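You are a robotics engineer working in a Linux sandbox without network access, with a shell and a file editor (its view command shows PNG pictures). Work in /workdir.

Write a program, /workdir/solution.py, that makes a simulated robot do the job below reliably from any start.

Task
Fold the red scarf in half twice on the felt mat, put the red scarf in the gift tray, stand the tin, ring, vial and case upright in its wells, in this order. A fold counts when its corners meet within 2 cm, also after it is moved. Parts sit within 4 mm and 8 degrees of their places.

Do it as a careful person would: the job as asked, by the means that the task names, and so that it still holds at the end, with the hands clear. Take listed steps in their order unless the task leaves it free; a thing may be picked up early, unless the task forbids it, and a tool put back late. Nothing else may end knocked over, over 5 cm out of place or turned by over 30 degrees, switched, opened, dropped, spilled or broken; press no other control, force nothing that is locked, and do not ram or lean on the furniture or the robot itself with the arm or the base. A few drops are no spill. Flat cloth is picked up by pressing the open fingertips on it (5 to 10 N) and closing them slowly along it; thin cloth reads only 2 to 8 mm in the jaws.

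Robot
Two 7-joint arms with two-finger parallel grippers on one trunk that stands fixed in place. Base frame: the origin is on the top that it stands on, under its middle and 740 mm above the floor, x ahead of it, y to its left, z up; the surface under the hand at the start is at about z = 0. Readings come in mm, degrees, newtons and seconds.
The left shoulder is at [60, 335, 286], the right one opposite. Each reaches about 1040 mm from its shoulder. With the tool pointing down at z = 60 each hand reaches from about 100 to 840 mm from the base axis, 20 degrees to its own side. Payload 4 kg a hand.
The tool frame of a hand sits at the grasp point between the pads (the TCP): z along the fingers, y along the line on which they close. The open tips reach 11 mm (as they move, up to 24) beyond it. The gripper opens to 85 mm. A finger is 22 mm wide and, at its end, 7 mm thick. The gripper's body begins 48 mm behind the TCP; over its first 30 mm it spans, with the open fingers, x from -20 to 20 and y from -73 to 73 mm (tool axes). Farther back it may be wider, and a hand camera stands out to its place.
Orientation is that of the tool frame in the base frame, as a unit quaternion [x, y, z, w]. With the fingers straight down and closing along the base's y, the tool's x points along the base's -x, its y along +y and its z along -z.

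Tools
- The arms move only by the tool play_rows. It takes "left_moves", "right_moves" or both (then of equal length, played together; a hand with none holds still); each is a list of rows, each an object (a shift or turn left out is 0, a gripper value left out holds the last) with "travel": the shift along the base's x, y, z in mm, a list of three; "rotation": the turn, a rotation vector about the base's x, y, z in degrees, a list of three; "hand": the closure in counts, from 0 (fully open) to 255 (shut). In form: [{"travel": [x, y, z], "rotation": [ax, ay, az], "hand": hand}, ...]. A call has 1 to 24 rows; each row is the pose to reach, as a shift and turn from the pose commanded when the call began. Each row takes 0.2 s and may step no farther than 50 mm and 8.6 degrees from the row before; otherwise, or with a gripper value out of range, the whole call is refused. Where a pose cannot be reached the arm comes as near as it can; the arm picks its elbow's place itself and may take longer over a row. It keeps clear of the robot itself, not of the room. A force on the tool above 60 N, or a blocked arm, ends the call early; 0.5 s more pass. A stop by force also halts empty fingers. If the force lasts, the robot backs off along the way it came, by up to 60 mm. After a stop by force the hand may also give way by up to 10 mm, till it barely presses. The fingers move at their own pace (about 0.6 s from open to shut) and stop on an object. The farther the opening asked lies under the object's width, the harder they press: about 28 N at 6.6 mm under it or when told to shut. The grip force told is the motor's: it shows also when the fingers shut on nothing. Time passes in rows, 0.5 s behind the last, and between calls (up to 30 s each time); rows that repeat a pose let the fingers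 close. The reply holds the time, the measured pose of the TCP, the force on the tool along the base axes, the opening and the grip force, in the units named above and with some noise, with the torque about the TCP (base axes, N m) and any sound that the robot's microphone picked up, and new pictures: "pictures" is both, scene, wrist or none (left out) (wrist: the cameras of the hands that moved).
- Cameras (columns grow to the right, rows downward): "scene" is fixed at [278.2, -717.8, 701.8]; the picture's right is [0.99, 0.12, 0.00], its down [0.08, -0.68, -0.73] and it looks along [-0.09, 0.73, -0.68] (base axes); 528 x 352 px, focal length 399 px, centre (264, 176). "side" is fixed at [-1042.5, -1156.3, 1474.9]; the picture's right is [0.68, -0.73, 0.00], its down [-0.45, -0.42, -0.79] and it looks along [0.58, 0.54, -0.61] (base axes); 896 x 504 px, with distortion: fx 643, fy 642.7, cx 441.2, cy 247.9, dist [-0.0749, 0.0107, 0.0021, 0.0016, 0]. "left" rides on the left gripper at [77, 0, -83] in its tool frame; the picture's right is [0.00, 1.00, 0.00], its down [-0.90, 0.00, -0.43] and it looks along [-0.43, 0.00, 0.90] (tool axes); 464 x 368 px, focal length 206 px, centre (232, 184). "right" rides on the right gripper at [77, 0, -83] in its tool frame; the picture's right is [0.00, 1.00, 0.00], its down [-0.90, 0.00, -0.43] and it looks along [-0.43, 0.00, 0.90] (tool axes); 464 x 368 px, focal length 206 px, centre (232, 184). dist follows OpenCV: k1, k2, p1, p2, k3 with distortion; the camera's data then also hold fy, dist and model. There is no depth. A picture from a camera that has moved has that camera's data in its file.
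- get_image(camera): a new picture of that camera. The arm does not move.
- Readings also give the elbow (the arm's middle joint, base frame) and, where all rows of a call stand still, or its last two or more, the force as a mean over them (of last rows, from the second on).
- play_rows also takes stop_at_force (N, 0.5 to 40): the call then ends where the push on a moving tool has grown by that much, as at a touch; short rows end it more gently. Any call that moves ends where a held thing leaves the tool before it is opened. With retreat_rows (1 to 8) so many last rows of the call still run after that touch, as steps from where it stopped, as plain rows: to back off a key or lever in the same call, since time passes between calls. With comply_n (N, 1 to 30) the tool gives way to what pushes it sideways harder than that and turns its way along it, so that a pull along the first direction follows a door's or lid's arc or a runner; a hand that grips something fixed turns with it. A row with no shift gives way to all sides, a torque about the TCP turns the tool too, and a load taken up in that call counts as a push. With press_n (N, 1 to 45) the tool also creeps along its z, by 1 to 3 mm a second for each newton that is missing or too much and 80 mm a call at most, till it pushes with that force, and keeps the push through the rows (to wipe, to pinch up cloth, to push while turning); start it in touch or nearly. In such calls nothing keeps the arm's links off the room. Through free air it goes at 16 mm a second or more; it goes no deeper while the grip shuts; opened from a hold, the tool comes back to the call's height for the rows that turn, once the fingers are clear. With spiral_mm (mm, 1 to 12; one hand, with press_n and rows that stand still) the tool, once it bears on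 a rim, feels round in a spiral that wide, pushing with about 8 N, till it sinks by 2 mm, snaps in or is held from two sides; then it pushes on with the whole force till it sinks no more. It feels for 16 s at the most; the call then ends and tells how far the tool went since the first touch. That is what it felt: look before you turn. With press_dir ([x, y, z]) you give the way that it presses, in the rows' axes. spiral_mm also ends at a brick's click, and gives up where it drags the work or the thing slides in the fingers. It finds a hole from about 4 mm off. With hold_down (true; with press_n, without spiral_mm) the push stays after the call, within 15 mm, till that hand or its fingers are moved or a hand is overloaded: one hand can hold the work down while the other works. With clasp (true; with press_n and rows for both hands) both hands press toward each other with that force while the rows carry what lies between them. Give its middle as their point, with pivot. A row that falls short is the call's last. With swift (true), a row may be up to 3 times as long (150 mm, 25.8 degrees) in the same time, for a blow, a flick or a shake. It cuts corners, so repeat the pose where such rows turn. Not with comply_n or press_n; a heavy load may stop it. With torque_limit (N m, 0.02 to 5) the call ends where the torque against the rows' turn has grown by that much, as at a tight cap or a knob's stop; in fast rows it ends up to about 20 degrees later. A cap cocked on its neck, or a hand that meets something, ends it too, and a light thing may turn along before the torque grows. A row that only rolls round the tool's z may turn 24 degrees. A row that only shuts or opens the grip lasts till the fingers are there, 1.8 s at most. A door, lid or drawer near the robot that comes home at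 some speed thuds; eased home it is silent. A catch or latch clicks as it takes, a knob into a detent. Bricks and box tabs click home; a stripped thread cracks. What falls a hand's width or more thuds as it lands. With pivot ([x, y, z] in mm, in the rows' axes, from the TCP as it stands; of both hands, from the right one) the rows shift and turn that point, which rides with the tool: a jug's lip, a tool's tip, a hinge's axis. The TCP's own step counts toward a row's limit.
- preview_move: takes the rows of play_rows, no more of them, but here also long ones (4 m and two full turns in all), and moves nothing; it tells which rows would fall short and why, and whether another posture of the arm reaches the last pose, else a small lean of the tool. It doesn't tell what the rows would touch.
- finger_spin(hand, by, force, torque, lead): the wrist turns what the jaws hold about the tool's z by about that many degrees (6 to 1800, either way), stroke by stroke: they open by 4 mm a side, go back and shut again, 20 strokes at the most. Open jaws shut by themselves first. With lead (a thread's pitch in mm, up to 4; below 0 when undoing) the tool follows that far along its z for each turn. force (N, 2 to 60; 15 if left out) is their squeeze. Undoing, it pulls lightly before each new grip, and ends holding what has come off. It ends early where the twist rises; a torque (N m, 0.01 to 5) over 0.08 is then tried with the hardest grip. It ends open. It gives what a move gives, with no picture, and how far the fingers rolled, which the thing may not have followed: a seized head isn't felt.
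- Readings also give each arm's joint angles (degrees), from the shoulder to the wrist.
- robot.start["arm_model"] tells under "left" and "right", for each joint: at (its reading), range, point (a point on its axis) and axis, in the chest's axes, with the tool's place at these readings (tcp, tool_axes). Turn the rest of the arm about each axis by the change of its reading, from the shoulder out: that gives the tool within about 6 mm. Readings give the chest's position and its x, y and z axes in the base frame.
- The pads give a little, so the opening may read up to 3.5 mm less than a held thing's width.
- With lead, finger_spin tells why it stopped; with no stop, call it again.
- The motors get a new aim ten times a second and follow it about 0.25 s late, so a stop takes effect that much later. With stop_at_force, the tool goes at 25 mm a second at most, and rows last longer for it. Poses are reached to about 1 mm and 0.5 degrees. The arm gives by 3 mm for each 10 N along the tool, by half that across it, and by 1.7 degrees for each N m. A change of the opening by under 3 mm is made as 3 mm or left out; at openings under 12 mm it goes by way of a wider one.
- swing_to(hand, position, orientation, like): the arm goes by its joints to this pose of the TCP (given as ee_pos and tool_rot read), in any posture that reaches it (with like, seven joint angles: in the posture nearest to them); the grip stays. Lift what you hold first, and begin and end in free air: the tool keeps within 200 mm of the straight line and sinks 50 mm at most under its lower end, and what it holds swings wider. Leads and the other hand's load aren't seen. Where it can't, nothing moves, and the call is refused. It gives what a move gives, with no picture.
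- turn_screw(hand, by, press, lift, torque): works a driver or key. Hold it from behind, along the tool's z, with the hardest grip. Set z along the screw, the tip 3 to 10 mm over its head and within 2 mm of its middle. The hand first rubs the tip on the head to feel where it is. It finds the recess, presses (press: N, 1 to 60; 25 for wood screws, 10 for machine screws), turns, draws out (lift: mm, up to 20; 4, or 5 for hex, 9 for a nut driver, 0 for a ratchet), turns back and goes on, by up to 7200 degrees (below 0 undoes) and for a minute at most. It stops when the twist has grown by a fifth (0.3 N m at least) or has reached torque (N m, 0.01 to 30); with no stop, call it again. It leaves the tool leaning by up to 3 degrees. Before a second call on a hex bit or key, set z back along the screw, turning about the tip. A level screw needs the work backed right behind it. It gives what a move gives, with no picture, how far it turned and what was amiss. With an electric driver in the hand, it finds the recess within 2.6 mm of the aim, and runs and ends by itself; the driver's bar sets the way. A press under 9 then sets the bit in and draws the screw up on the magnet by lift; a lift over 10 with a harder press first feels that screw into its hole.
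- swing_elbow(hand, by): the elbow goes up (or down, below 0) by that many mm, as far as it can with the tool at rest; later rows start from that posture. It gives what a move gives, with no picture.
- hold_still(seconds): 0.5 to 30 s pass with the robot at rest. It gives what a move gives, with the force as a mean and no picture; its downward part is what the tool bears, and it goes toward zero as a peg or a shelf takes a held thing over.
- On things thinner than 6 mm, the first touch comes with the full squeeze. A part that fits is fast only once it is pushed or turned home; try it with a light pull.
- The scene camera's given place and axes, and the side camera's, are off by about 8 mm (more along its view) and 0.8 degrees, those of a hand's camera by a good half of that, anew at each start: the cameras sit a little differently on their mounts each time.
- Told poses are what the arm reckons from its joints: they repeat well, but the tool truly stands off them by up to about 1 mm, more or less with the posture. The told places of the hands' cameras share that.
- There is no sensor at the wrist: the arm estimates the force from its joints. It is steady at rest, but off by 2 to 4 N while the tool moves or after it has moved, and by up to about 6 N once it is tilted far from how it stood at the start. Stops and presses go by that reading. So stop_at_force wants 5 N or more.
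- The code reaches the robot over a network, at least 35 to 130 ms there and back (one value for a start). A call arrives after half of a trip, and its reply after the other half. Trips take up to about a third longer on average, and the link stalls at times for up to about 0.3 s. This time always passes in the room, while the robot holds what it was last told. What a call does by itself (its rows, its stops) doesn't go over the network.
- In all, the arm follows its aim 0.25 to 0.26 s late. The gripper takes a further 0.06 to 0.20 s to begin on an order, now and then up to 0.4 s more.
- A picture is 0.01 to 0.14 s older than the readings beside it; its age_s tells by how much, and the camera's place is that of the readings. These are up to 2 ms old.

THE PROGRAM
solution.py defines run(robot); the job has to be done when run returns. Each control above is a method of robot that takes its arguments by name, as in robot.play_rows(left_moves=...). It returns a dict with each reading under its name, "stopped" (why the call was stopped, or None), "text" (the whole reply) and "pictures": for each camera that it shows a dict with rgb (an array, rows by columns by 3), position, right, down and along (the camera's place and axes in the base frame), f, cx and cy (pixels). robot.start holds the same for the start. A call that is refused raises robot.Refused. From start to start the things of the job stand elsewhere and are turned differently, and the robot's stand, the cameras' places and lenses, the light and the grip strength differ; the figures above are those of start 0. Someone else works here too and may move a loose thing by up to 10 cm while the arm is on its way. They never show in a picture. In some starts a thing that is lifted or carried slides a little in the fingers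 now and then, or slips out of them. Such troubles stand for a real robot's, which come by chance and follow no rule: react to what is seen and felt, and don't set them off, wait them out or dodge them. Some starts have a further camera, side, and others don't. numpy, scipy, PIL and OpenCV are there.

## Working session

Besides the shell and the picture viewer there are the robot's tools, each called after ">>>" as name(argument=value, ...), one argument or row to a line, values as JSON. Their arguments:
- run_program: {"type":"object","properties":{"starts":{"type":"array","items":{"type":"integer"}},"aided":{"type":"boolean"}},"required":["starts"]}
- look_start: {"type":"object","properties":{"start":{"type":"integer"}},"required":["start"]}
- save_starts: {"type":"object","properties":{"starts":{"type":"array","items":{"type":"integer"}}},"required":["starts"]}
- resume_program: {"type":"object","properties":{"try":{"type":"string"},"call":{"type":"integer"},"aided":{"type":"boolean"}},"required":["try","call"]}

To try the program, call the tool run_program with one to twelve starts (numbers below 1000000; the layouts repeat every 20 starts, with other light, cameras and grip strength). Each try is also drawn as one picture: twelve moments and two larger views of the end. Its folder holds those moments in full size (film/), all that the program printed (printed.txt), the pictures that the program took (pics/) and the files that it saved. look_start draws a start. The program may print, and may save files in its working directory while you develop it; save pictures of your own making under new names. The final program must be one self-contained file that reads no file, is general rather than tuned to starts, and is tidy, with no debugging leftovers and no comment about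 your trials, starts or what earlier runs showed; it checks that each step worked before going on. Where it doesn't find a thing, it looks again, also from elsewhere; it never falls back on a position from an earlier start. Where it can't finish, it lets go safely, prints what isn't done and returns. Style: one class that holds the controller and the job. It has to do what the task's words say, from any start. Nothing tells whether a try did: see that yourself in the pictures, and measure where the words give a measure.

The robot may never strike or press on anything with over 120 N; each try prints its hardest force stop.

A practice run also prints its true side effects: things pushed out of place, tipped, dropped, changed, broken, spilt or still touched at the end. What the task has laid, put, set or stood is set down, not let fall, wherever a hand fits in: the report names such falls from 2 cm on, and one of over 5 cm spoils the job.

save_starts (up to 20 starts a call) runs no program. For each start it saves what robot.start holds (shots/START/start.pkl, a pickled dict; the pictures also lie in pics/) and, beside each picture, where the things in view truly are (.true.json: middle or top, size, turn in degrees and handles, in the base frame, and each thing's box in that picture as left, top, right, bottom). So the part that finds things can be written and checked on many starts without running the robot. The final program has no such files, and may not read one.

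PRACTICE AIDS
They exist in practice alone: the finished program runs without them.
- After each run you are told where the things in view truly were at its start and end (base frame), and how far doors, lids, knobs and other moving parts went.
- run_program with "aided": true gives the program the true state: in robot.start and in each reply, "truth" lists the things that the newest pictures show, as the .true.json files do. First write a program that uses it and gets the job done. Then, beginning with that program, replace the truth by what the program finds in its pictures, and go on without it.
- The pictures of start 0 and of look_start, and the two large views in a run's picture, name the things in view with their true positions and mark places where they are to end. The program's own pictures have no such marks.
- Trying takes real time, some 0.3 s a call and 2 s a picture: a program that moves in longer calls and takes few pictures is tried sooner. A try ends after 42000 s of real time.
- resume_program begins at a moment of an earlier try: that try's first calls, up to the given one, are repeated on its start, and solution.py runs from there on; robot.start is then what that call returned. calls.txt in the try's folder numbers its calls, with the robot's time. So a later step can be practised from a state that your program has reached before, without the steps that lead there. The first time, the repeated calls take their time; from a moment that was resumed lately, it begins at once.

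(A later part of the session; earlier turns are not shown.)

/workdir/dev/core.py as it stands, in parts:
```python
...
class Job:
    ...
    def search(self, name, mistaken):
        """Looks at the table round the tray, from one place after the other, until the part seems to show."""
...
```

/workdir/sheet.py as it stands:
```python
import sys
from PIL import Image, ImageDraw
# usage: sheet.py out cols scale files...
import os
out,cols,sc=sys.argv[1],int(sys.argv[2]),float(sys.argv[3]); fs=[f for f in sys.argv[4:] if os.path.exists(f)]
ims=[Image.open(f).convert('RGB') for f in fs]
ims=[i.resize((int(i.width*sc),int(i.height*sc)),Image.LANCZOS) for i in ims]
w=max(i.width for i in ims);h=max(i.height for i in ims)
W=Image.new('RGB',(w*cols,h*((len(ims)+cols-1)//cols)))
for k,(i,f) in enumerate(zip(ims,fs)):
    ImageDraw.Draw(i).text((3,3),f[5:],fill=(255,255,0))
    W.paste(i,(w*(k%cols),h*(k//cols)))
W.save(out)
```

View /tmp/a1056.png

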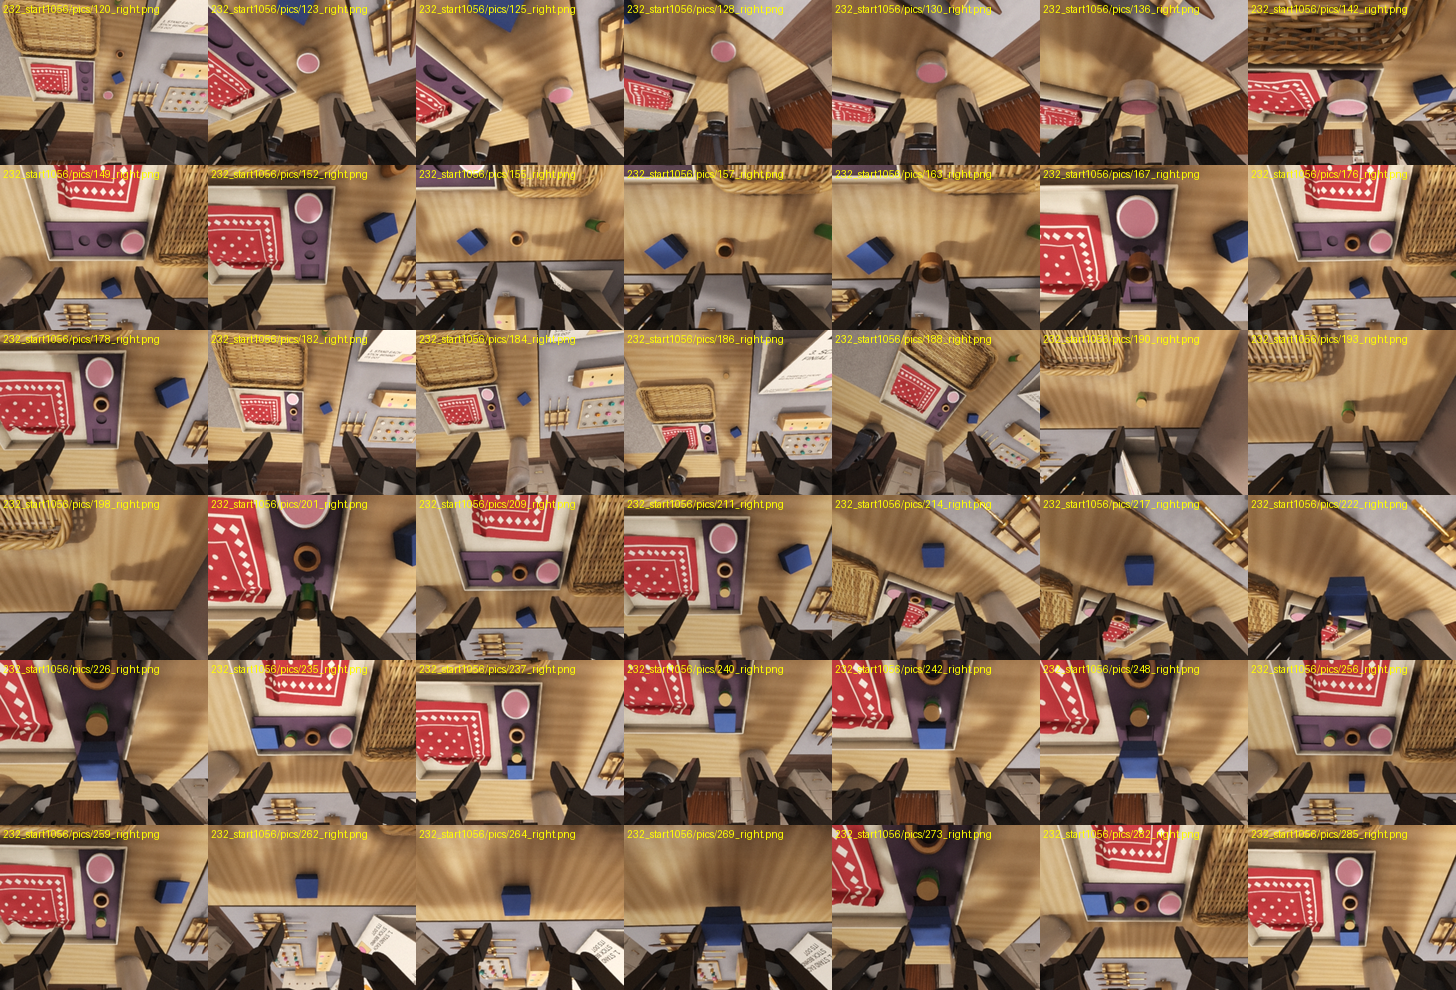

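View /tmp/a1061.png

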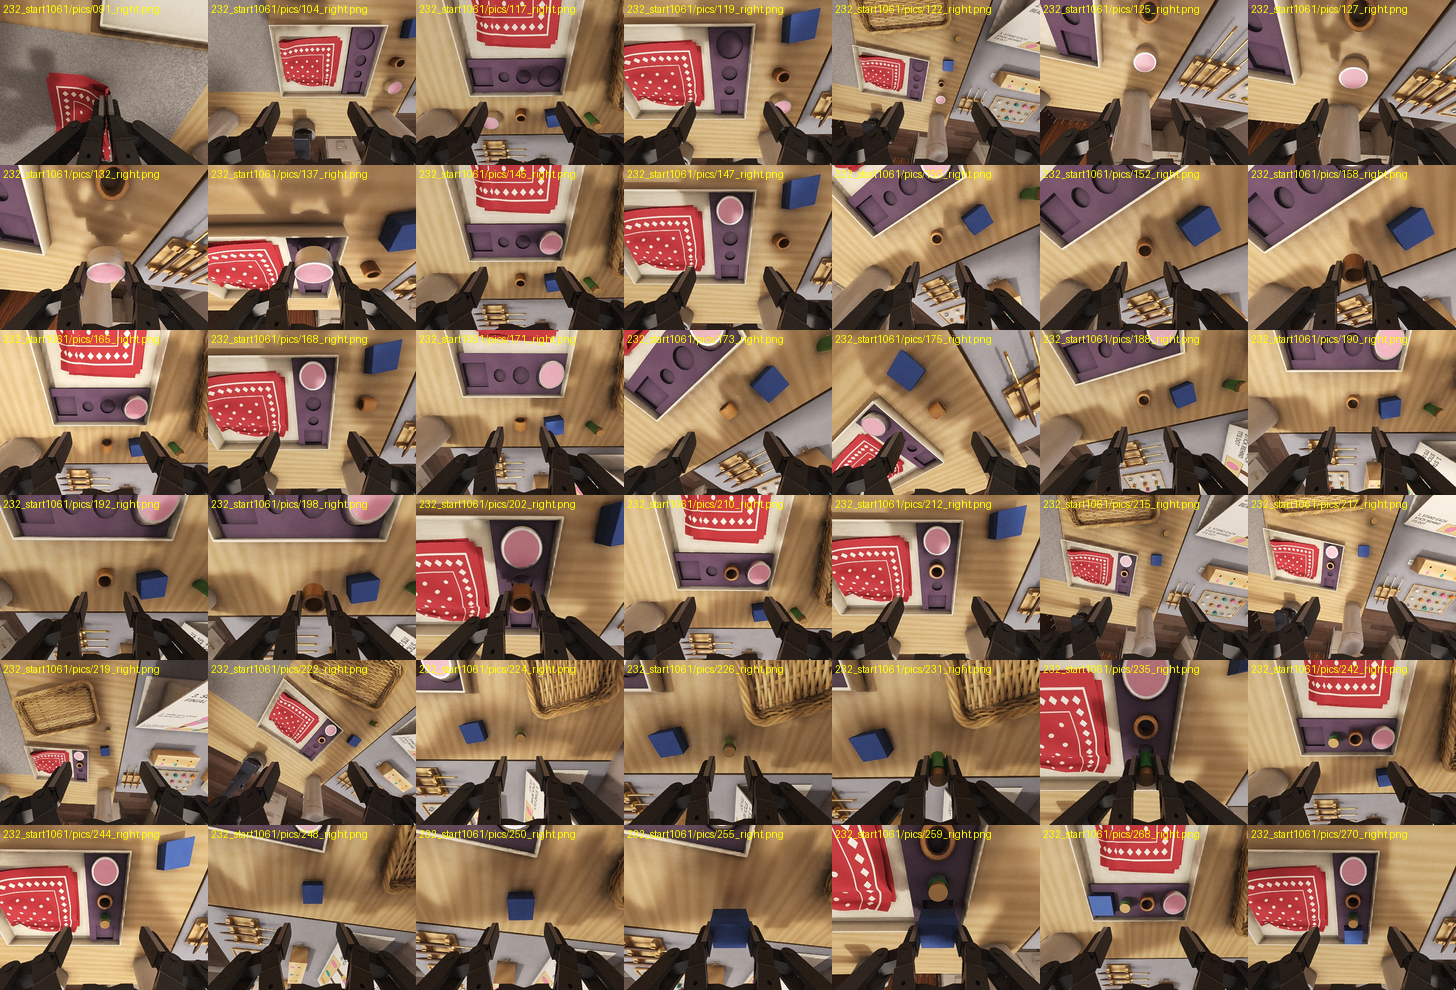

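View /tmp/a1065.png

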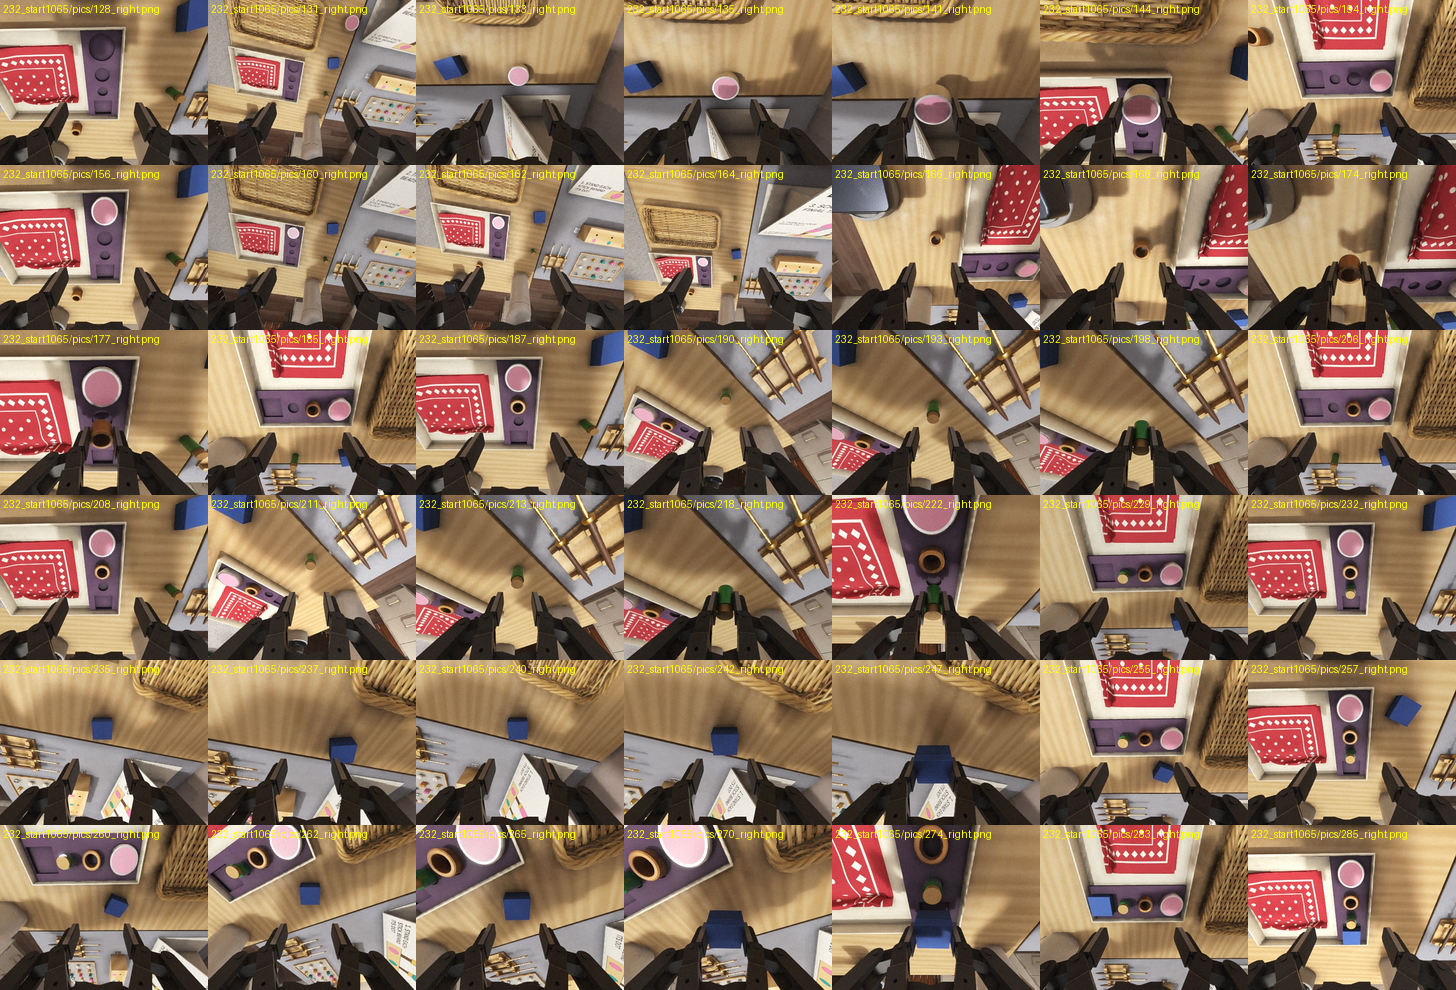

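View /tmp/a1067.png

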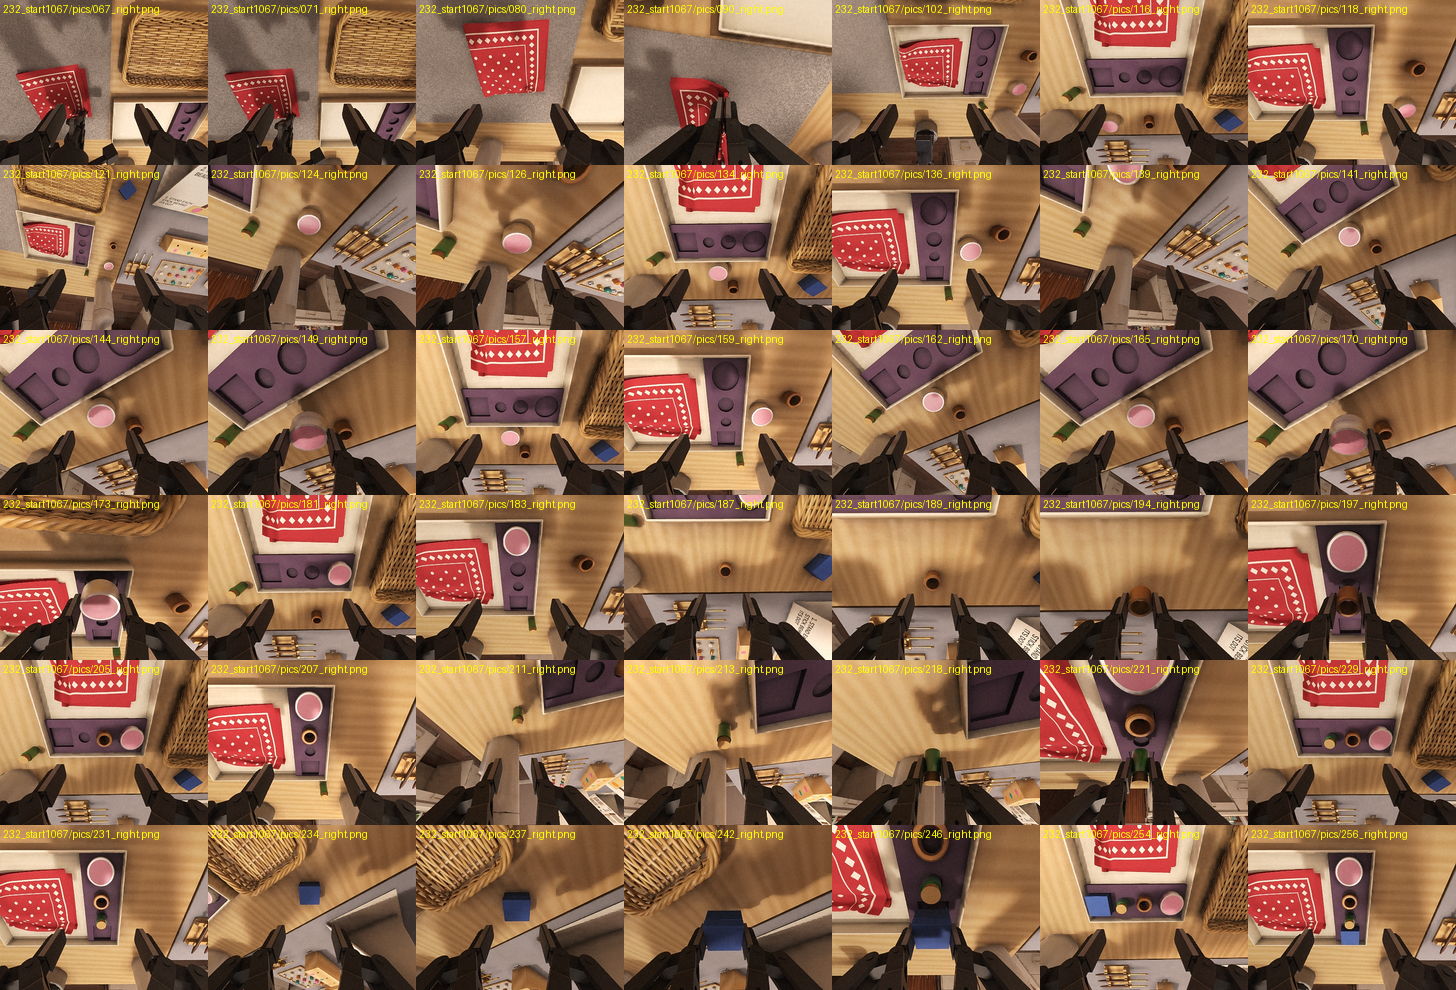

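```bash
cd /workdir; cat pairs.py; python3 pairs.py 227; python3 pairs.py 225; cat dev/p0_head.py | sed -n 1,70p; ls dev; cat runs/227_start411/solution.py
```

```text
"""C1-C2 | C0-C3 | C3-C2 by stage"""
import sys,glob,re,json,numpy as np
A={}
for f in sorted(glob.glob(f'runs/{sys.argv[1]}_start*/log.txt'),key=lambda f:int(re.findall(r'start(\d+)',f)[0])):
    st=int(re.findall(r'start(\d+)',f)[0]); row=[[],[],[]]; ex=''; mx=''
    for l in open(f):
        if not l.startswith('R '): continue
        w=l.split()
        if w[1]=='var': ex+=f' s{float(w[2]):.0f}'
        if w[1]=='ridge' and float(w[3])<=2.3: ex+=' '+w[2][0]+'!'
        if w[1]=='lay1': ex+=' '+w[4]+w[5]
        if w[1]=='FAIL': mx+=' FAIL '+l[20:].strip()
        m=re.search(r'(\[\[.*?\]\]) z (\S+) max (\d+)',l)
        if m:
            C=np.array(json.loads(m.group(1))); D=[C[1]-C[2],C[0]-C[3],C[3]-C[2]]
            for r,d in zip(row,D): r.append(f'{d[0]},{d[1]}')
            A.setdefault((st%int((sys.argv[2:]or[1])[0]),w[1]),[]).append(np.ravel(D))
            z=json.loads(m.group(2))
            mx+=(f' a{w[2]}:' if w[1]=='ahead' else ' ')+f'{m.group(3)}'+(f'(z{int(np.argmax(z))}={max(z)})' if max(z)>9 else '')
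    print(st,ex,'|',' | '.join(' '.join(r) for r in row),'|',mx)
for k,v in sorted(A.items(),key=lambda kv:kv[0][0]): print(k,np.median(v,0).round(1).tolist())
410  s21 [-3,-1][-12,-1] | -6,0 -7,2 -6,1 -6,0 -7,5 0,6 0,6 | 10,1 10,2 11,2 6,0 0,0 7,0 7,0 | 2,7 -7,2 -5,2 -4,0 0,0 -7,0 -7,0 |  a8:20 a1:10 12 8 12(z3=58) 9 9
411  s18 l! |  |  |  |  FAIL the fingers get no hold of the scarf
413  s24 [-3,4][2,3] | 2,4 2,4 2,4 3,4 1,6 6,8 6,8 | -1,-5 -1,-4 3,-2 2,0 0,-1 5,-2 5,-1 | 11,8 5,4 6,4 6,2 1,7 0,3 0,3 |  a6:14 a1:6 9 8 8(z0=53) 10 10
414  s27 [-2,2][1,2] | 1,3 2,4 2,4 2,4 -6,9 5,10 4,10 | -6,-10 -6,-9 0,-7 2,-5 2,1 4,-4 4,-3 | 11,3 6,0 7,0 10,1 10,3 4,0 4,0 |  a2:12 a-2:13 12 12 18(z2=54) 16(z0=10) 15(z0=10)
416  s18 r! r! [-5,1][-6,1] | -2,3 -2,3 -2,3 -2,3 -2,6 7,12 8,10 | 1,-3 1,-3 3,-2 2,-1 1,-6 4,0 4,-1 | 19,18 5,6 5,6 0,5 -1,8 2,6 2,5 |  a13:26 a2:8 10 5 12(z0=73) 13 13
418  s24 [-1,-1][-11,0] | -6,0 -6,0 -6,0 -6,0 -4,2 -3,3 -3,2 | -2,-5 -1,-4 3,-2 2,-2 2,-2 4,0 4,-1 | 16,10 8,6 8,5 10,7 13,8 9,6 9,6 |  a7:23 a2:15 17 19 20(z1=55) 16 16
421  s29 [-1,2][-2,2] | 0,3 2,5 2,5 4,5 -12,10 7,8 7,8 | 0,-3 -2,-3 4,-1 3,-1 11,-3 4,-1 4,-1 | 18,18 4,5 2,4 2,4 18,4 2,4 3,4 |  a16:25 a1:6 7 6 43(z0=66) 11 11
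438  s33 [-2,-2][-15,-1] | -11,-2 -10,-1 -8,1 -8,0 -2,3 -4,3 -4,3 | 10,5 11,3 13,6 7,0 2,2 11,4 10,4 | 5,12 -9,1 -5,2 -4,4 4,2 -6,2 -5,2 |  a15:32 a3:13 17 12 9(z3=50) 12 11
441  s28 [1,-1][-9,-1] | -6,2 -4,1 -6,2 -1,4 -12,7 8,9 8,9 | 3,2 4,0 6,2 0,0 1,-6 -1,-4 0,-4 | 14,18 0,6 0,6 -1,6 -2,8 0,10 0,10 |  a16:29 a4:9 13 7 22(z0=80) 12 12
461  s26 [0,0][-4,1] | 0,3 2,4 2,4 4,4 0,6 8,8 7,8 | 4,0 5,0 6,0 4,-2 13,-10 3,0 4,0 | 10,8 8,6 10,6 12,9 7,14 5,4 4,4 |  a8:16 a2:14 17 17 21(z0=59) 12 11
1038  s30 [0,-2][-14,-2] | -9,-1 -8,-2 -8,-1 -7,1 -3,0 -4,3 -4,3 | 6,-1 6,-2 7,0 0,-5 0,-3 4,-4 4,-4 | 9,13 -1,6 -3,4 -4,4 -2,2 -8,2 -8,2 |  a11:27 a3:14 13 7 9(z0=60) 8 8
1041  s23 [-7,6][4,5] | 4,7 4,7 4,7 2,6 -8,10 10,10 11,10 | 3,-4 3,-4 4,-4 2,-5 -2,-6 0,-7 0,-6 | 5,9 0,5 0,5 2,5 4,6 2,6 2,6 |  a5:10 a2:8 8 7 19(z0=65) 14 15
(0, 'ahead') [-2.0, 3.0, 3.0, -3.0, 5.5, 6.0]
(0, 'flip') [-2.0, 3.0, 4.0, -1.0, 2.0, 4.0]
(0, 'lifted') [-1.0, 4.0, 2.0, -1.0, 2.0, 4.0]
(0, 'hung') [-4.0, 6.0, 1.0, -3.0, 4.0, 6.0]
(0, 'laid') [6.0, 8.0, 4.0, -1.0, 2.0, 4.0]
(0, 'tray') [6.0, 8.0, 4.0, -1.0, 2.0, 4.0]
392  s24 [-9,3][0,3] | 3,4 2,4 2,5 -2,12 7,11 8,11 | -5,-8 1,-7 3,-7 -2,-7 3,-6 4,-6 | 13,2 12,3 14,1 18,3 13,4 14,4 |  a-4:13 14 19 24(z2=59) 16 17
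393  s16 [-7,4][-1,4] | -1,4 -1,4 -1,4 0,3 -2,6 1,5 1,5 | -4,-7 -4,-7 0,-5 -1,-6 1,-4 4,-4 4,-4 | 12,15 9,12 9,12 5,12 -2,9 2,9 2,9 |  a4:19 a1:15 15 13 9(z2=51) 9 9
394  s17 [1,-4][-13,-4] | -10,-1 -10,-1 -8,0 -7,1 -5,6 -3,6 -3,6 | -4,-6 -4,-6 4,-4 2,-8 1,-5 8,-8 8,-7 | 6,1 4,-1 10,6 11,6 12,7 10,10 10,9 |  a-3:16 a-4:14 21 20 23(z1=54) 22 21
395  s18 [-2,4][3,4] | 6,5 6,6 5,4 7,7 -1,10 9,10 10,10 | 6,0 6,-1 7,0 6,0 3,1 10,5 10,5 | 14,13 6,7 6,6 7,7 7,7 4,5 4,5 |  a9:23 a1:13 15 15 15(z2=61) 17 17
396  s24 [-2,2][-2,2] | -1,3 -1,4 -2,3 0,3 0,7 1,9 2,9 | -2,-6 -2,-6 2,-5 2,-5 12,-4 4,-3 2,-2 | 15,19 8,13 8,13 5,9 6,7 0,7 2,7 |  a7:24 a1:15 16 10 20(z0=67) 12(z0=14) 9
397  s28 [2,0][-3,1] | 2,2 0,3 1,2 0,2 0,6 2,5 2,5 | 10,3 12,3 11,3 5,1 12,2 6,1 6,1 | -2,-2 -6,-1 -2,-1 0,1 2,-2 -4,-1 -4,-1 |  a-1:11 a-2:12 11 5 18(z3=62) 9 9
398  s30 [-2,3][3,3] | 3,4 3,4 4,4 4,4 -9,6 4,6 5,6 | 5,-1 5,-2 5,-1 -1,-3 10,-4 2,-1 2,-1 | 20,22 8,13 8,12 7,11 -1,10 4,8 5,8 |  a13:33 a3:17 17 13 19(z0=65) 9 10
399  s22 [-2,0][-1,1] | -1,2 0,2 0,2 2,6 2,10 11,11 11,12 | -4,-6 -3,-6 0,-5 -1,-6 1,-6 2,-2 3,-4 | 10,8 8,6 8,6 6,8 2,10 7,7 7,8 |  a-2:13 a-4:10 9 9 15(z2=59) 16 16
400  s18 [-2,7][5,7] | 5,9 6,11 7,11 7,11 -10,14 9,14 9,14 | 4,-5 3,-5 4,-5 -1,-6 5,-7 2,-5 1,-5 | 16,22 9,17 10,17 7,15 3,12 4,13 5,13 |  a9:27 a3:19 20 17 25(z0=65) 17 17
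404  s28 [-2,3][-1,2] | 2,3 2,4 2,3 1,4 -1,8 6,7 5,7 | 4,-1 4,0 7,1 5,1 1,0 6,2 6,2 | 9,11 4,6 3,6 3,5 8,6 2,4 2,4 |  a6:16 a2:9 12 10 12(z3=65) 10 10
406  s31 [-1,0][-2,0] | -1,1 0,1 -1,1 1,3 -9,6 5,8 5,8 | 8,2 8,3 9,3 10,4 2,4 12,6 12,6 | 5,6 0,0 -2,0 -3,0 0,1 -4,2 -4,2 |  a7:16 a2:9 10 11 15(z3=58) 13 13
409  s32 [-1,-2][-10,-2] | -6,0 -6,0 -5,0 -5,0 -2,5 -2,4 -2,4 | 2,-1 2,-1 6,1 6,2 1,3 9,5 8,5 | 10,9 6,6 8,7 9,9 -1,8 9,10 9,10 |  a6:21 a2:15 21 23 17(z1=57) 23 23
(0, 'ahead') [0.0, 3.0, 3.0, -2.0, 8.0, 8.0]
(0, 'flip') [0.5, 3.0, 4.5, -2.5, 8.0, 6.0]
(0, 'lifted') [1.0, 3.5, 2.5, -4.0, 6.5, 7.5]
(0, 'hung') [-2.0, 6.5, 1.5, -4.0, 2.5, 7.0]
(0, 'laid') [4.5, 7.5, 5.0, -1.5, 4.0, 7.0]
(0, 'tray') [5.0, 7.5, 5.0, -1.5, 4.5, 7.5]
"""Fold the red scarf twice, lay it in the gift tray and stand four parts in the tray's wells.

Lengths are in mm, angles in degrees, forces in newtons, all in the base frame unless said otherwise.
A hand's yaw is 0 with its camera toward -x and its jaws closing along y; its tilt leans it toward its camera.
The pose of a thing is (x, y, z of its foot, roll, pitch, yaw). A part that lies on its side has a pitch of 90,
its top toward its yaw, and for its foot the point of the table under its middle.
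"""
from itertools import product

import cv2
import numpy as np
from scipy.ndimage import map_coordinates, maximum_filter
from scipy.optimize import least_squares
from scipy.spatial.transform import Rotation as Rot

SIDES = {"left": 1, "right": -1}
UP = np.array([0.0, 0.0, 1.0])
DOWN = Rot.from_quat([0, 1, 0, 0])
WRIST = 309.0                   # from the TCP back to the wrist's centre
NEAR, FAR = 258.0, 712.0        # distances of the wrist from the shoulder at which the arm works well

SCARF, MAT = 360.0, 3.5         # side of the scarf, height at which it lies
PINCH, HALF = 164.5, 162.0      # from the scarf's middle to each hand when it pinches, and when it carries
SPAN, BIAS = 32.0, 5.0          # opening of the jaws for that pinch, and their turn, which makes the cloth buckle
GLIDE = (   # the hands' way down in the first fold, so flat that the hems do not curl: run, height, lean
    (0, 203, 28), (100, 179, 28), (160, 146, 20), (215, 96, 11), (258, 50, 3), (280, 36, 0))
FLIP = (    # the second fold's arc about the middle of the first crease: bearing, elevation, radius, roll of the hand
    (89, 15, 163, 1), (85, 27, 163, 4), (76, 38, 165, 12), (62, 44, 167, 24), (42, 45, 172, 39), (20, 44, 180, 49),
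    (0, 43, 187, 52), (-17, 42, 191, 42), (-32, 38, 194, 34), (-45, 34, 195, 24), (-55, 28, 194, 17),
    (-64, 22, 188, 12), (-73, 17, 177, 8), (-90, 7, 152, 0))
LEAD = 25.0                     # the hand turns this far ahead of that arc, so that the inner layer comes along
SHORT = 10.0                    # the arc ends this far short, and the layers are then drawn into line by sight
PRINT = (-14.0, 17.0)           # from the lowest corner to the corner of the top layer's print when they are in line
ASKEW = {"left": 0, "right": -6}        # turn of the jaws that gather the folded edge; the lowest layer buckles by it
APART = {"left": 19, "right": 0}        # least lean away from each other of hands that hold one edge
DEPTHS = (48.0, 56.0, 64.0)     # how much of the folded edge is gathered into the jaws, try by try
LAY = (     # the fingertips' way over the tray's far wall into the bay: run from its middle, height, roll of the hands
    (195, 185, 0), (150, 160, 0), (120, 135, 0), (90, 102, -5), (50, 66, -10), (0, 40, -12), (-49, 13, -10))
RIM, INSERT_TOP, WELL_FLOOR = 30.0, 16.0, 8.0           # heights in the tray
BAY = 147.0                     # from the row of wells to the middle of the tray's free bay
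PARTS = {                       # width, height, place of the well along the row; in the order of the task
    "tin": (50.0, 25.0, 74.0),
    "ring": (32.0, 26.0, 16.5),
    "vial": (23.0, 42.0, -27.5),
    "case": (44.0, 29.0, -77.0),
}
OPEN_BY = 16.0                  # the jaws come down this much wider than the part
HOVERS = (110.0, 55.0)          # heights over the grasp from which a part is looked at
CARRY = 44.0                    # least height of a carried part's foot

# Pictures are read in three tones: log brightness, log red over green and log blue over green.
LIGHT, RED, BLUE = np.eye(3)
FELT = 0.11 * RED - 0.07 * BLUE         # the mat's colour, to which all pictures are balanced
CUES = {    # the tone in which a part stands out, that patch's size and height, and its ranges of red and blue
    "tin": (RED + BLUE, 20.0, 25.0, (0.04, 0.65), (-0.14, 0.22)),
    "ring": (-LIGHT, 9.0, 26.0, (0.11, 1.2), (-1.3, -0.08)),
    "vial": (-RED - 0.5 * BLUE, 8.0, 24.0, (-1.0, 0.15), (-1.5, -0.2)),
    "case": (BLUE - RED, 24.0, 22.0, (-0.8, -0.04), (0.15, 1.2)),
    "fallen ring": (RED - BLUE, 18.0, 20.0, (0.25, 1.2), (-1.3, -0.3)),
    "fallen vial": (-RED - 0.5 * BLUE, 12.0, 15.0, (-1.5, -0.08), (-1.5, -0.15)),
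}
FALLEN = {  # for a part on its side: the tone that rises into its body, half that length, the least turn that rights it
    "ring": ((RED - BLUE) / 0.22, 11.5, 60),
    "vial": (-(RED + 0.2 * LIGHT) / 0.15, 15.6, 80),
}
CORK = 0.18 * LIGHT + 0.4 * RED - BLUE          # the tone in which the vial's cork stands out from the table
LIKELY = 0.42                   # share of a part's edges that must show from afar, to go and look closer
SURE = {"tin": 0.45, "ring": 0.7, "vial": 0.48, "case": 0.62}       # the share that must show from close by
HIGH = {"tin": 3.2, "ring": 6.5, "vial": 4.0, "case": 3.2}          # a part that seems this high sits on the well's rim

MUJOCO_LOG.TXT
__pycache__
asym.py
base.py
baycrop.py
build.py
cloth_wrapper.py
core.py
core_057.py
core_148.py
core_185.py
core_205.py
core_206.py
core_219.py
crop.py
dbg.py
ds.py
endcrop.py
ev.py
ev2.py
ev3.py
ev4.py
ex.py
exp.py
exp10.py
exp11.py
exp12.py
exp13.py
exp14.py
exp15.py
exp16.py
exp17.py
exp18.py
exp19.py
exp2.py
exp20.py
exp21.py
exp22.py
exp3.py
exp30.py
exp31.py
exp32.py
exp33.py
exp34.py
exp4.py
exp5.py
exp6.py
exp7.py
exp8.py
exp9.py
final.py
final_209.py
final_219.py
final_222.py
final_225.py
final_226.py
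final_229.py
final_232.py
flips.py
fold.py
full_wrapper.py
lib.py
mounts.pkl
old229_p0.txt
old229_p2.txt
old229_p4.txt
old_p0_peel.txt
old_p3_gather.txt
old_p3_layplus.txt
old_p3_peel.txt
old_wrap_peel.txt
p0_head.py
p1_motion.py
p2_vision.py
p3_cloth.py
p4_parts.py
pin.py
quad.py
sim.py
sim2.py
t1.py
t2.py
t3.py
t4.py
t5.py
tc.py
tv1.py
vis0.py
viz.py
wrap.py
import sys; sys.path.insert(0,'/workdir/dev')
from wrap import *
def run(robot): W(robot).cloth_only()
```

```bash
cd /workdir; python3 sheet.py /tmp/b.png 4 0.8 runs/232_start1057/pics/{060,080,091,103}_right.png runs/232_start1061/pics/{061,082,091,104}_right.png runs/232_start1067/pics/{060,080,090,102}_right.png runs/232_start1058/pics/{059,078,088,101}_right.png; cat dev/wrap.py; ls *.py
```

```text
"""Logging subclass for practice runs; the truth is only written down, never used."""
import os,time,pickle,sys,traceback,numpy as np
from PIL import Image
import core
from core import *
_f=open('log.txt','w')
def log(*a): _f.write(' '.join(str(x) for x in a)+'\n'); _f.flush()
import re
START=int((re.findall(r'start(\d+)',os.getcwd()) or [0])[-1])
def ri(v): return str(np.round(np.array(v,float)).astype(int).tolist()).replace(' ','')
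def r1(v): return str(np.round(np.array(v,float),1).tolist()).replace(' ','')
NAMES=dict(tin='hair pin tin',ring='wooden scarf ring',vial='glitter vial',case='brooch case')
SKIP={'call','rows','follow','move','press','grip','travel','round_shoulder','swing','rise','view_from','view_over','look','carry_cloth','carry','<listcomp>','<dictcomp>','<genexpr>'}
class W(Job):
    n=0
    def __init__(s,robot):
        super().__init__(robot); s.truth={}; s.note(robot.start); s.last={}
    def note(s,o):
        for x in o.get('truth',[]) or []: s.truth[x['name']+('_top' if 'top' in x else '')]=dict(x,n=s.n)
    def tag(s):
        f=sys._getframe(2)
        while f.f_code.co_name in SKIP: f=f.f_back
        return f.f_code.co_name
    def call(s,name,**k):
        t=time.time(); s.n+=1; tag=s.tag()
        try: o=super().call(name,**k)
        except s.robot.Refused as e:
            log(f'[{s.n} {tag} {name}] REFUSED',e); raise
        line=f"[{s.n} {tag} {name.replace('play_rows','')}] r{time.time()-t:.0f} t={o.get('clock')}"
        for h in SIDES:
            if h+'_moves' in k or k.get('hand')==h: line+=f" {h[0]}{r1(o[h+'_ee_pos'])} F{ri(o[h+'_contact_force'])} w{o[h+'_width']} g{o[h+'_grip_force']:.0f} q{ri(o[h+'_joint angles'])}"
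        s.note(o)
        for x in o.get('truth',[]) or []:
            if x['name']=='red scarf': d=f" S{ri(x['own_corners'])} top{x['top_z']:.0f} op{x['lies_open']}"
            elif x['name'] in NAMES.values() or (x['name']=='gift tray' and 'centre' in x): d=f" {x['name'].split()[-1]}{ri(x['centre'])}y{x['yaw']:.0f}t{x['tilt']:.0f}"
            else: continue
            if s.last.get(x['name'])!=d: line+=d; s.last[x['name']]=d
        log(line,*[l for l in o['text'].split('\n') if not l.startswith(('clock','left_','right_','chest','left joints allow','right joints allow','left mean','right mean','picture'))])
        for cam,p in (o.get('pictures') or {}).items():
            f=f'v{s.n:03d}_{tag}_{cam}'; Image.fromarray(np.asarray(p['rgb'],np.uint8)).save(f+'.png')
            pickle.dump({**{a:b for a,b in p.items() if a!='rgb'},'ee':o.get(cam+'_ee_pos'),'rot':o.get(cam+'_tool_rot'),'w':o.get(cam+'_width'),'truth':s.truth,'mount':s.mount.get(cam),'cast':s.cast.get(cam),'insert':s.insert,'done':list(s.done),'handled':set(s.handled)},open(f+'.pkl','wb'))
        return o
    def corners(s): return np.array(s.truth['red scarf']['own_corners']) if 'red scarf' in s.truth else None
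    def spread(s,name,ref=None):
        C=s.corners()
        if C is None: return
        t=s.truth['red scarf']; D=max(np.linalg.norm(C[i]-C[j]) for i in range(4) for j in range(i))
        log('R',name,ri(C[:,:2]-(C[:,:2].mean(0) if ref is None else ref)),'z',ri(C[:,2]),'max',round(D),'top',round(t['top_z']),'op',t['lies_open'])
    def study_scarf(s,side,views):
        super().study_scarf(side,views); log('R scarf',side,r1(s.scarf[side]),'mount',r1(s.mount[side]))
    def ridge(s,h,o):
        r=super().ridge(h,o); log('R ridge',h,round(r,1),s.width(h)); return r
    def pinch(s,spots,*a):
        log('R var',s.strength['left'],s.strength['right']); super().pinch(spots,*a); log('R pinch',[s.width(h) for h in spots],'g',[s.now[h+'_grip_force'] for h in spots])
    def crease_ends(s,*a):
        r=super().crease_ends(*a); s.spread('flip '+ri(r['left']-r['right'])); return r
    def pat(s,*a):
        s.spread('laid'); super().pat(*a); s.look('right')
    def left_behind(s,*a):
        r=super().left_behind(*a); s.spread(f'lifted {r:.2f} w{s.width("left")},{s.width("right")}'); return r
    def rows(s,rows,**k):
        o=super().rows(rows,**k)
        if len(rows)==2 and s.held and not getattr(s,'hung',0) and s.pos('right')[2]>190 and s.width('right')<10: s.hung=1; s.spread('hung')
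        return o
    def report_ahead(s,x): s.spread(f'ahead {x:.0f}')
    def report_bay(s,x,y): log('R bay',ri([x.min(),x.max(),y.min()-BAY,y.max()-BAY]))
    def cloth_only(s):
        try:
            s.survey(); O,a=s.fold_once(); s.fold_again(O,a); s.stow_scarf(O,a)
        except (RuntimeError,s.robot.Refused) as e: s.let_go(); print(e)
    def fold_once(s):
        O,a=super().fold_once(); C=s.corners()
        if C is not None: log('R lay1',ri(C[:,0]-O[0]),'d',ri((C[0]-C[3])[:2]),ri((C[1]-C[2])[:2]))
        return O,a
    def flip_shift(s,far,near,*a):
        r=super().flip_shift(far,near,*a); log('R seen',r1(far),r1(near),'shift',r1(r)); return r
    def stow_scarf(s,*a):
        try: super().stow_scarf(*a)
        finally: s.spread('tray')
    def study_wells(s):
        v=super().study_wells(); tr=s.truth.get('gift tray'); out=[]
        for name in PARTS:
            t=s.truth.get(NAMES[name])
            if t and tr and name in s.handled: out.append(f"{name}{'+' if name in s.done else '-'}{ri(np.array(t['centre'])-np.r_[tr['centre'][:2]+s.turned([PARTS[name][2],-107],tr['yaw']+90),8+PARTS[name][1]/2])}t{t['tilt']:.0f}")
        log('R wells',r1(s.insert[[0,1,5]]),*out); return v
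    def plan(s,name,*a):
        r=super().plan(name,*a); log('R plan',name,ri(a[0][:2]),ri(r)); return r
    def report(s,name,expected,pose,support):
        t=s.truth.get(NAMES[name])
        log('R',sys._getframe(1).f_code.co_name,name,'seen',r1((pose-expected)[:3]) if pose is not None else None,round(support,2),*(['true',r1(np.array(t['centre'])-[0,0,PARTS[name][1]/2]-expected[:3]),'tilt',t['tilt']] if t else []))
    def let_go(s):
        log('R FAIL',traceback.format_exc().strip().split('\n')[-1]); super().let_go()
    def parts_only(s):
        try:
            s.survey(); s.stand_parts()
            s.rise('right',220.)
        except (RuntimeError,s.robot.Refused) as e: s.let_go(); print(e)
ahead.py
an.py
as.py
as2.py
bias.py
cs.py
ct.py
e1.py
e2.py
e3.py
e4.py
e5.py
ed.py
flipv.py
geo.py
geo2.py
lab.py
lg.py
lie.py
lie2.py
pairs.py
pred.py
pt.py
reg.py
rg.py
rg2.py
ridge.py
sheet.py
short.py
slips.py
solution.py
sp.py
stand.py
stand2.py
tbl.py
tr.py
vl.py
vl2.py
```

View /tmp/b.png

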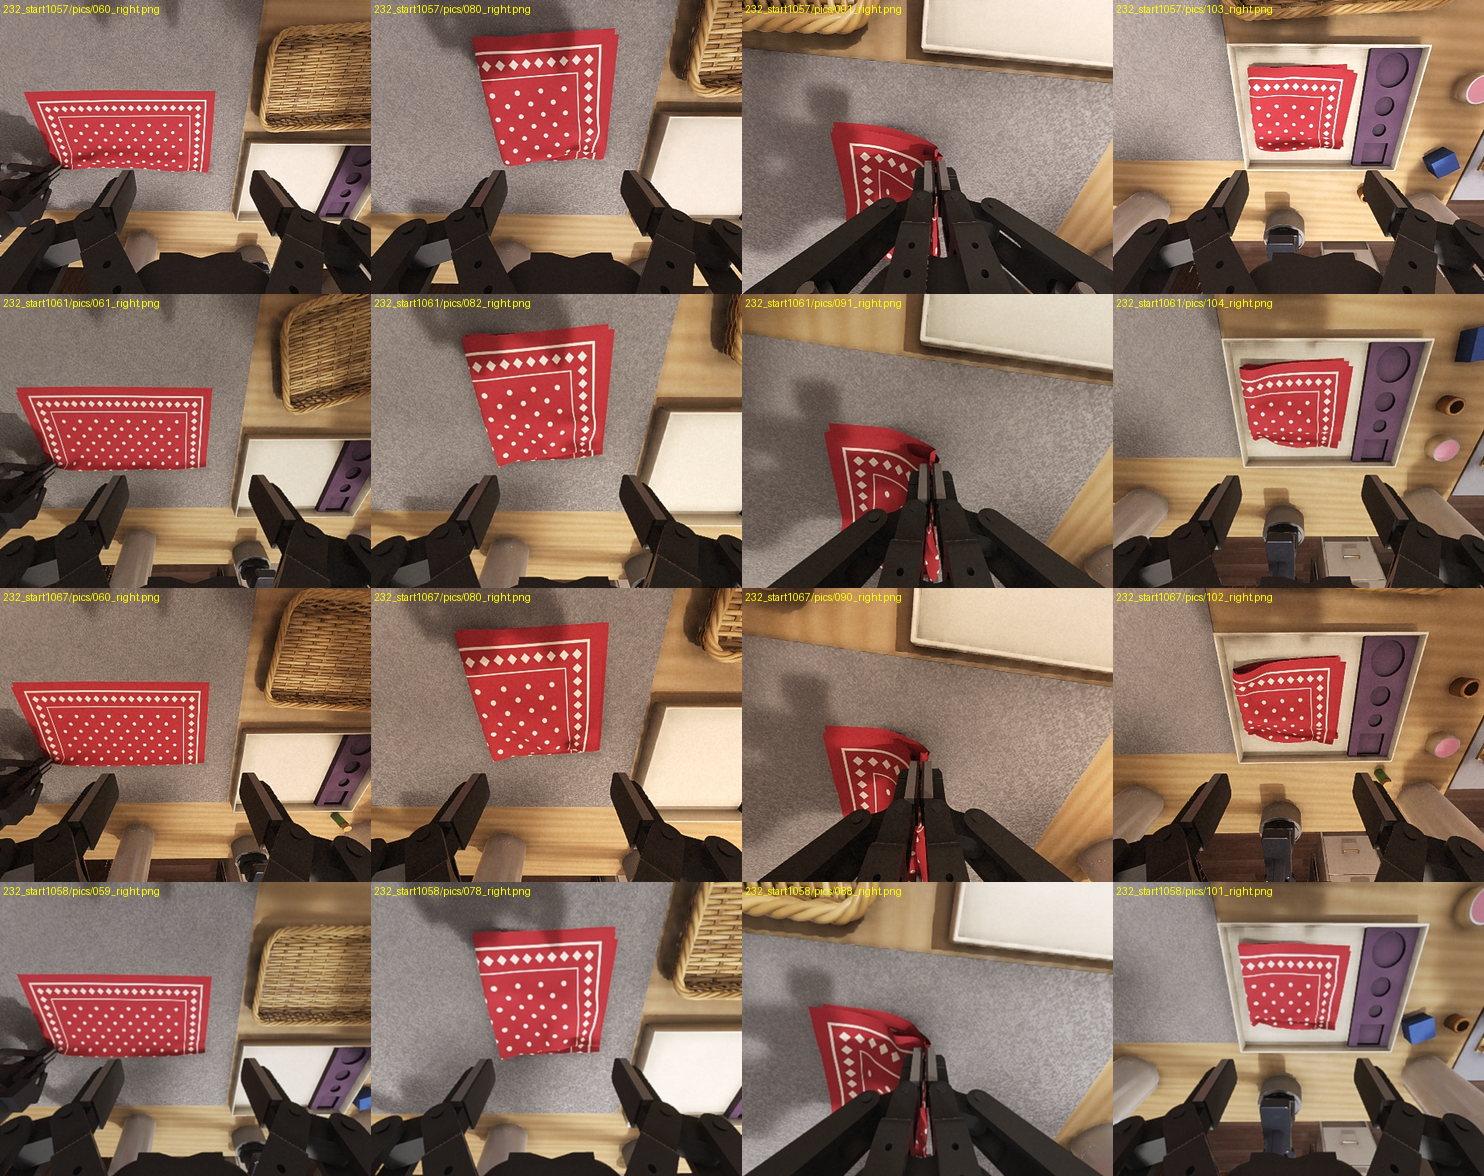

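```bash
cd /workdir; cat > tuft.py <<'E'
import glob,re,json,sys,numpy as np,cv2
rows=[]
for run in sys.argv[1:]:
  for f in glob.glob(f'runs/{run}_start*/log.txt'):
    d=f[:-7]; S={}
    for l in open(f):
        m=re.search(r'(\[\[.*?\]\]) z (\S+) max (\d+)',l)
        if l.startswith('R ') and m:
            C=np.array(json.loads(m.group(1))); S[l.split()[1]]=C[1]-C[2]
    p=sorted(glob.glob(d+'v*left_behind_right.png')); q=sorted(glob.glob(d+'v*crease_ends_right.png'))
    if p and 'tray' in S: rows.append((int((S['tray']-S['flip']).sum()),d[5:-1].replace('start',''),S['tray']-S['flip'],p[-1],q[-1]))
rows.sort(key=lambda r:r[0]); T=[]
for s,n,d,p,q in rows:
    a=cv2.resize(cv2.imread(p)[150:260,170:290],None,fx=2,fy=2,interpolation=cv2.INTER_CUBIC)
    cv2.putText(a,f'{n} {d[0]},{d[1]}',(2,14),0,0.5,(0,255,255),1); T.append(a)
while len(T)%6: T.append(np.zeros_like(T[0]))
cv2.imwrite('/tmp/t.png',np.vstack([np.hstack(T[i:i+6]) for i in range(0,len(T),6)]))
E
python3 tuft.py 222 225 227
```

```text
(no output)
```

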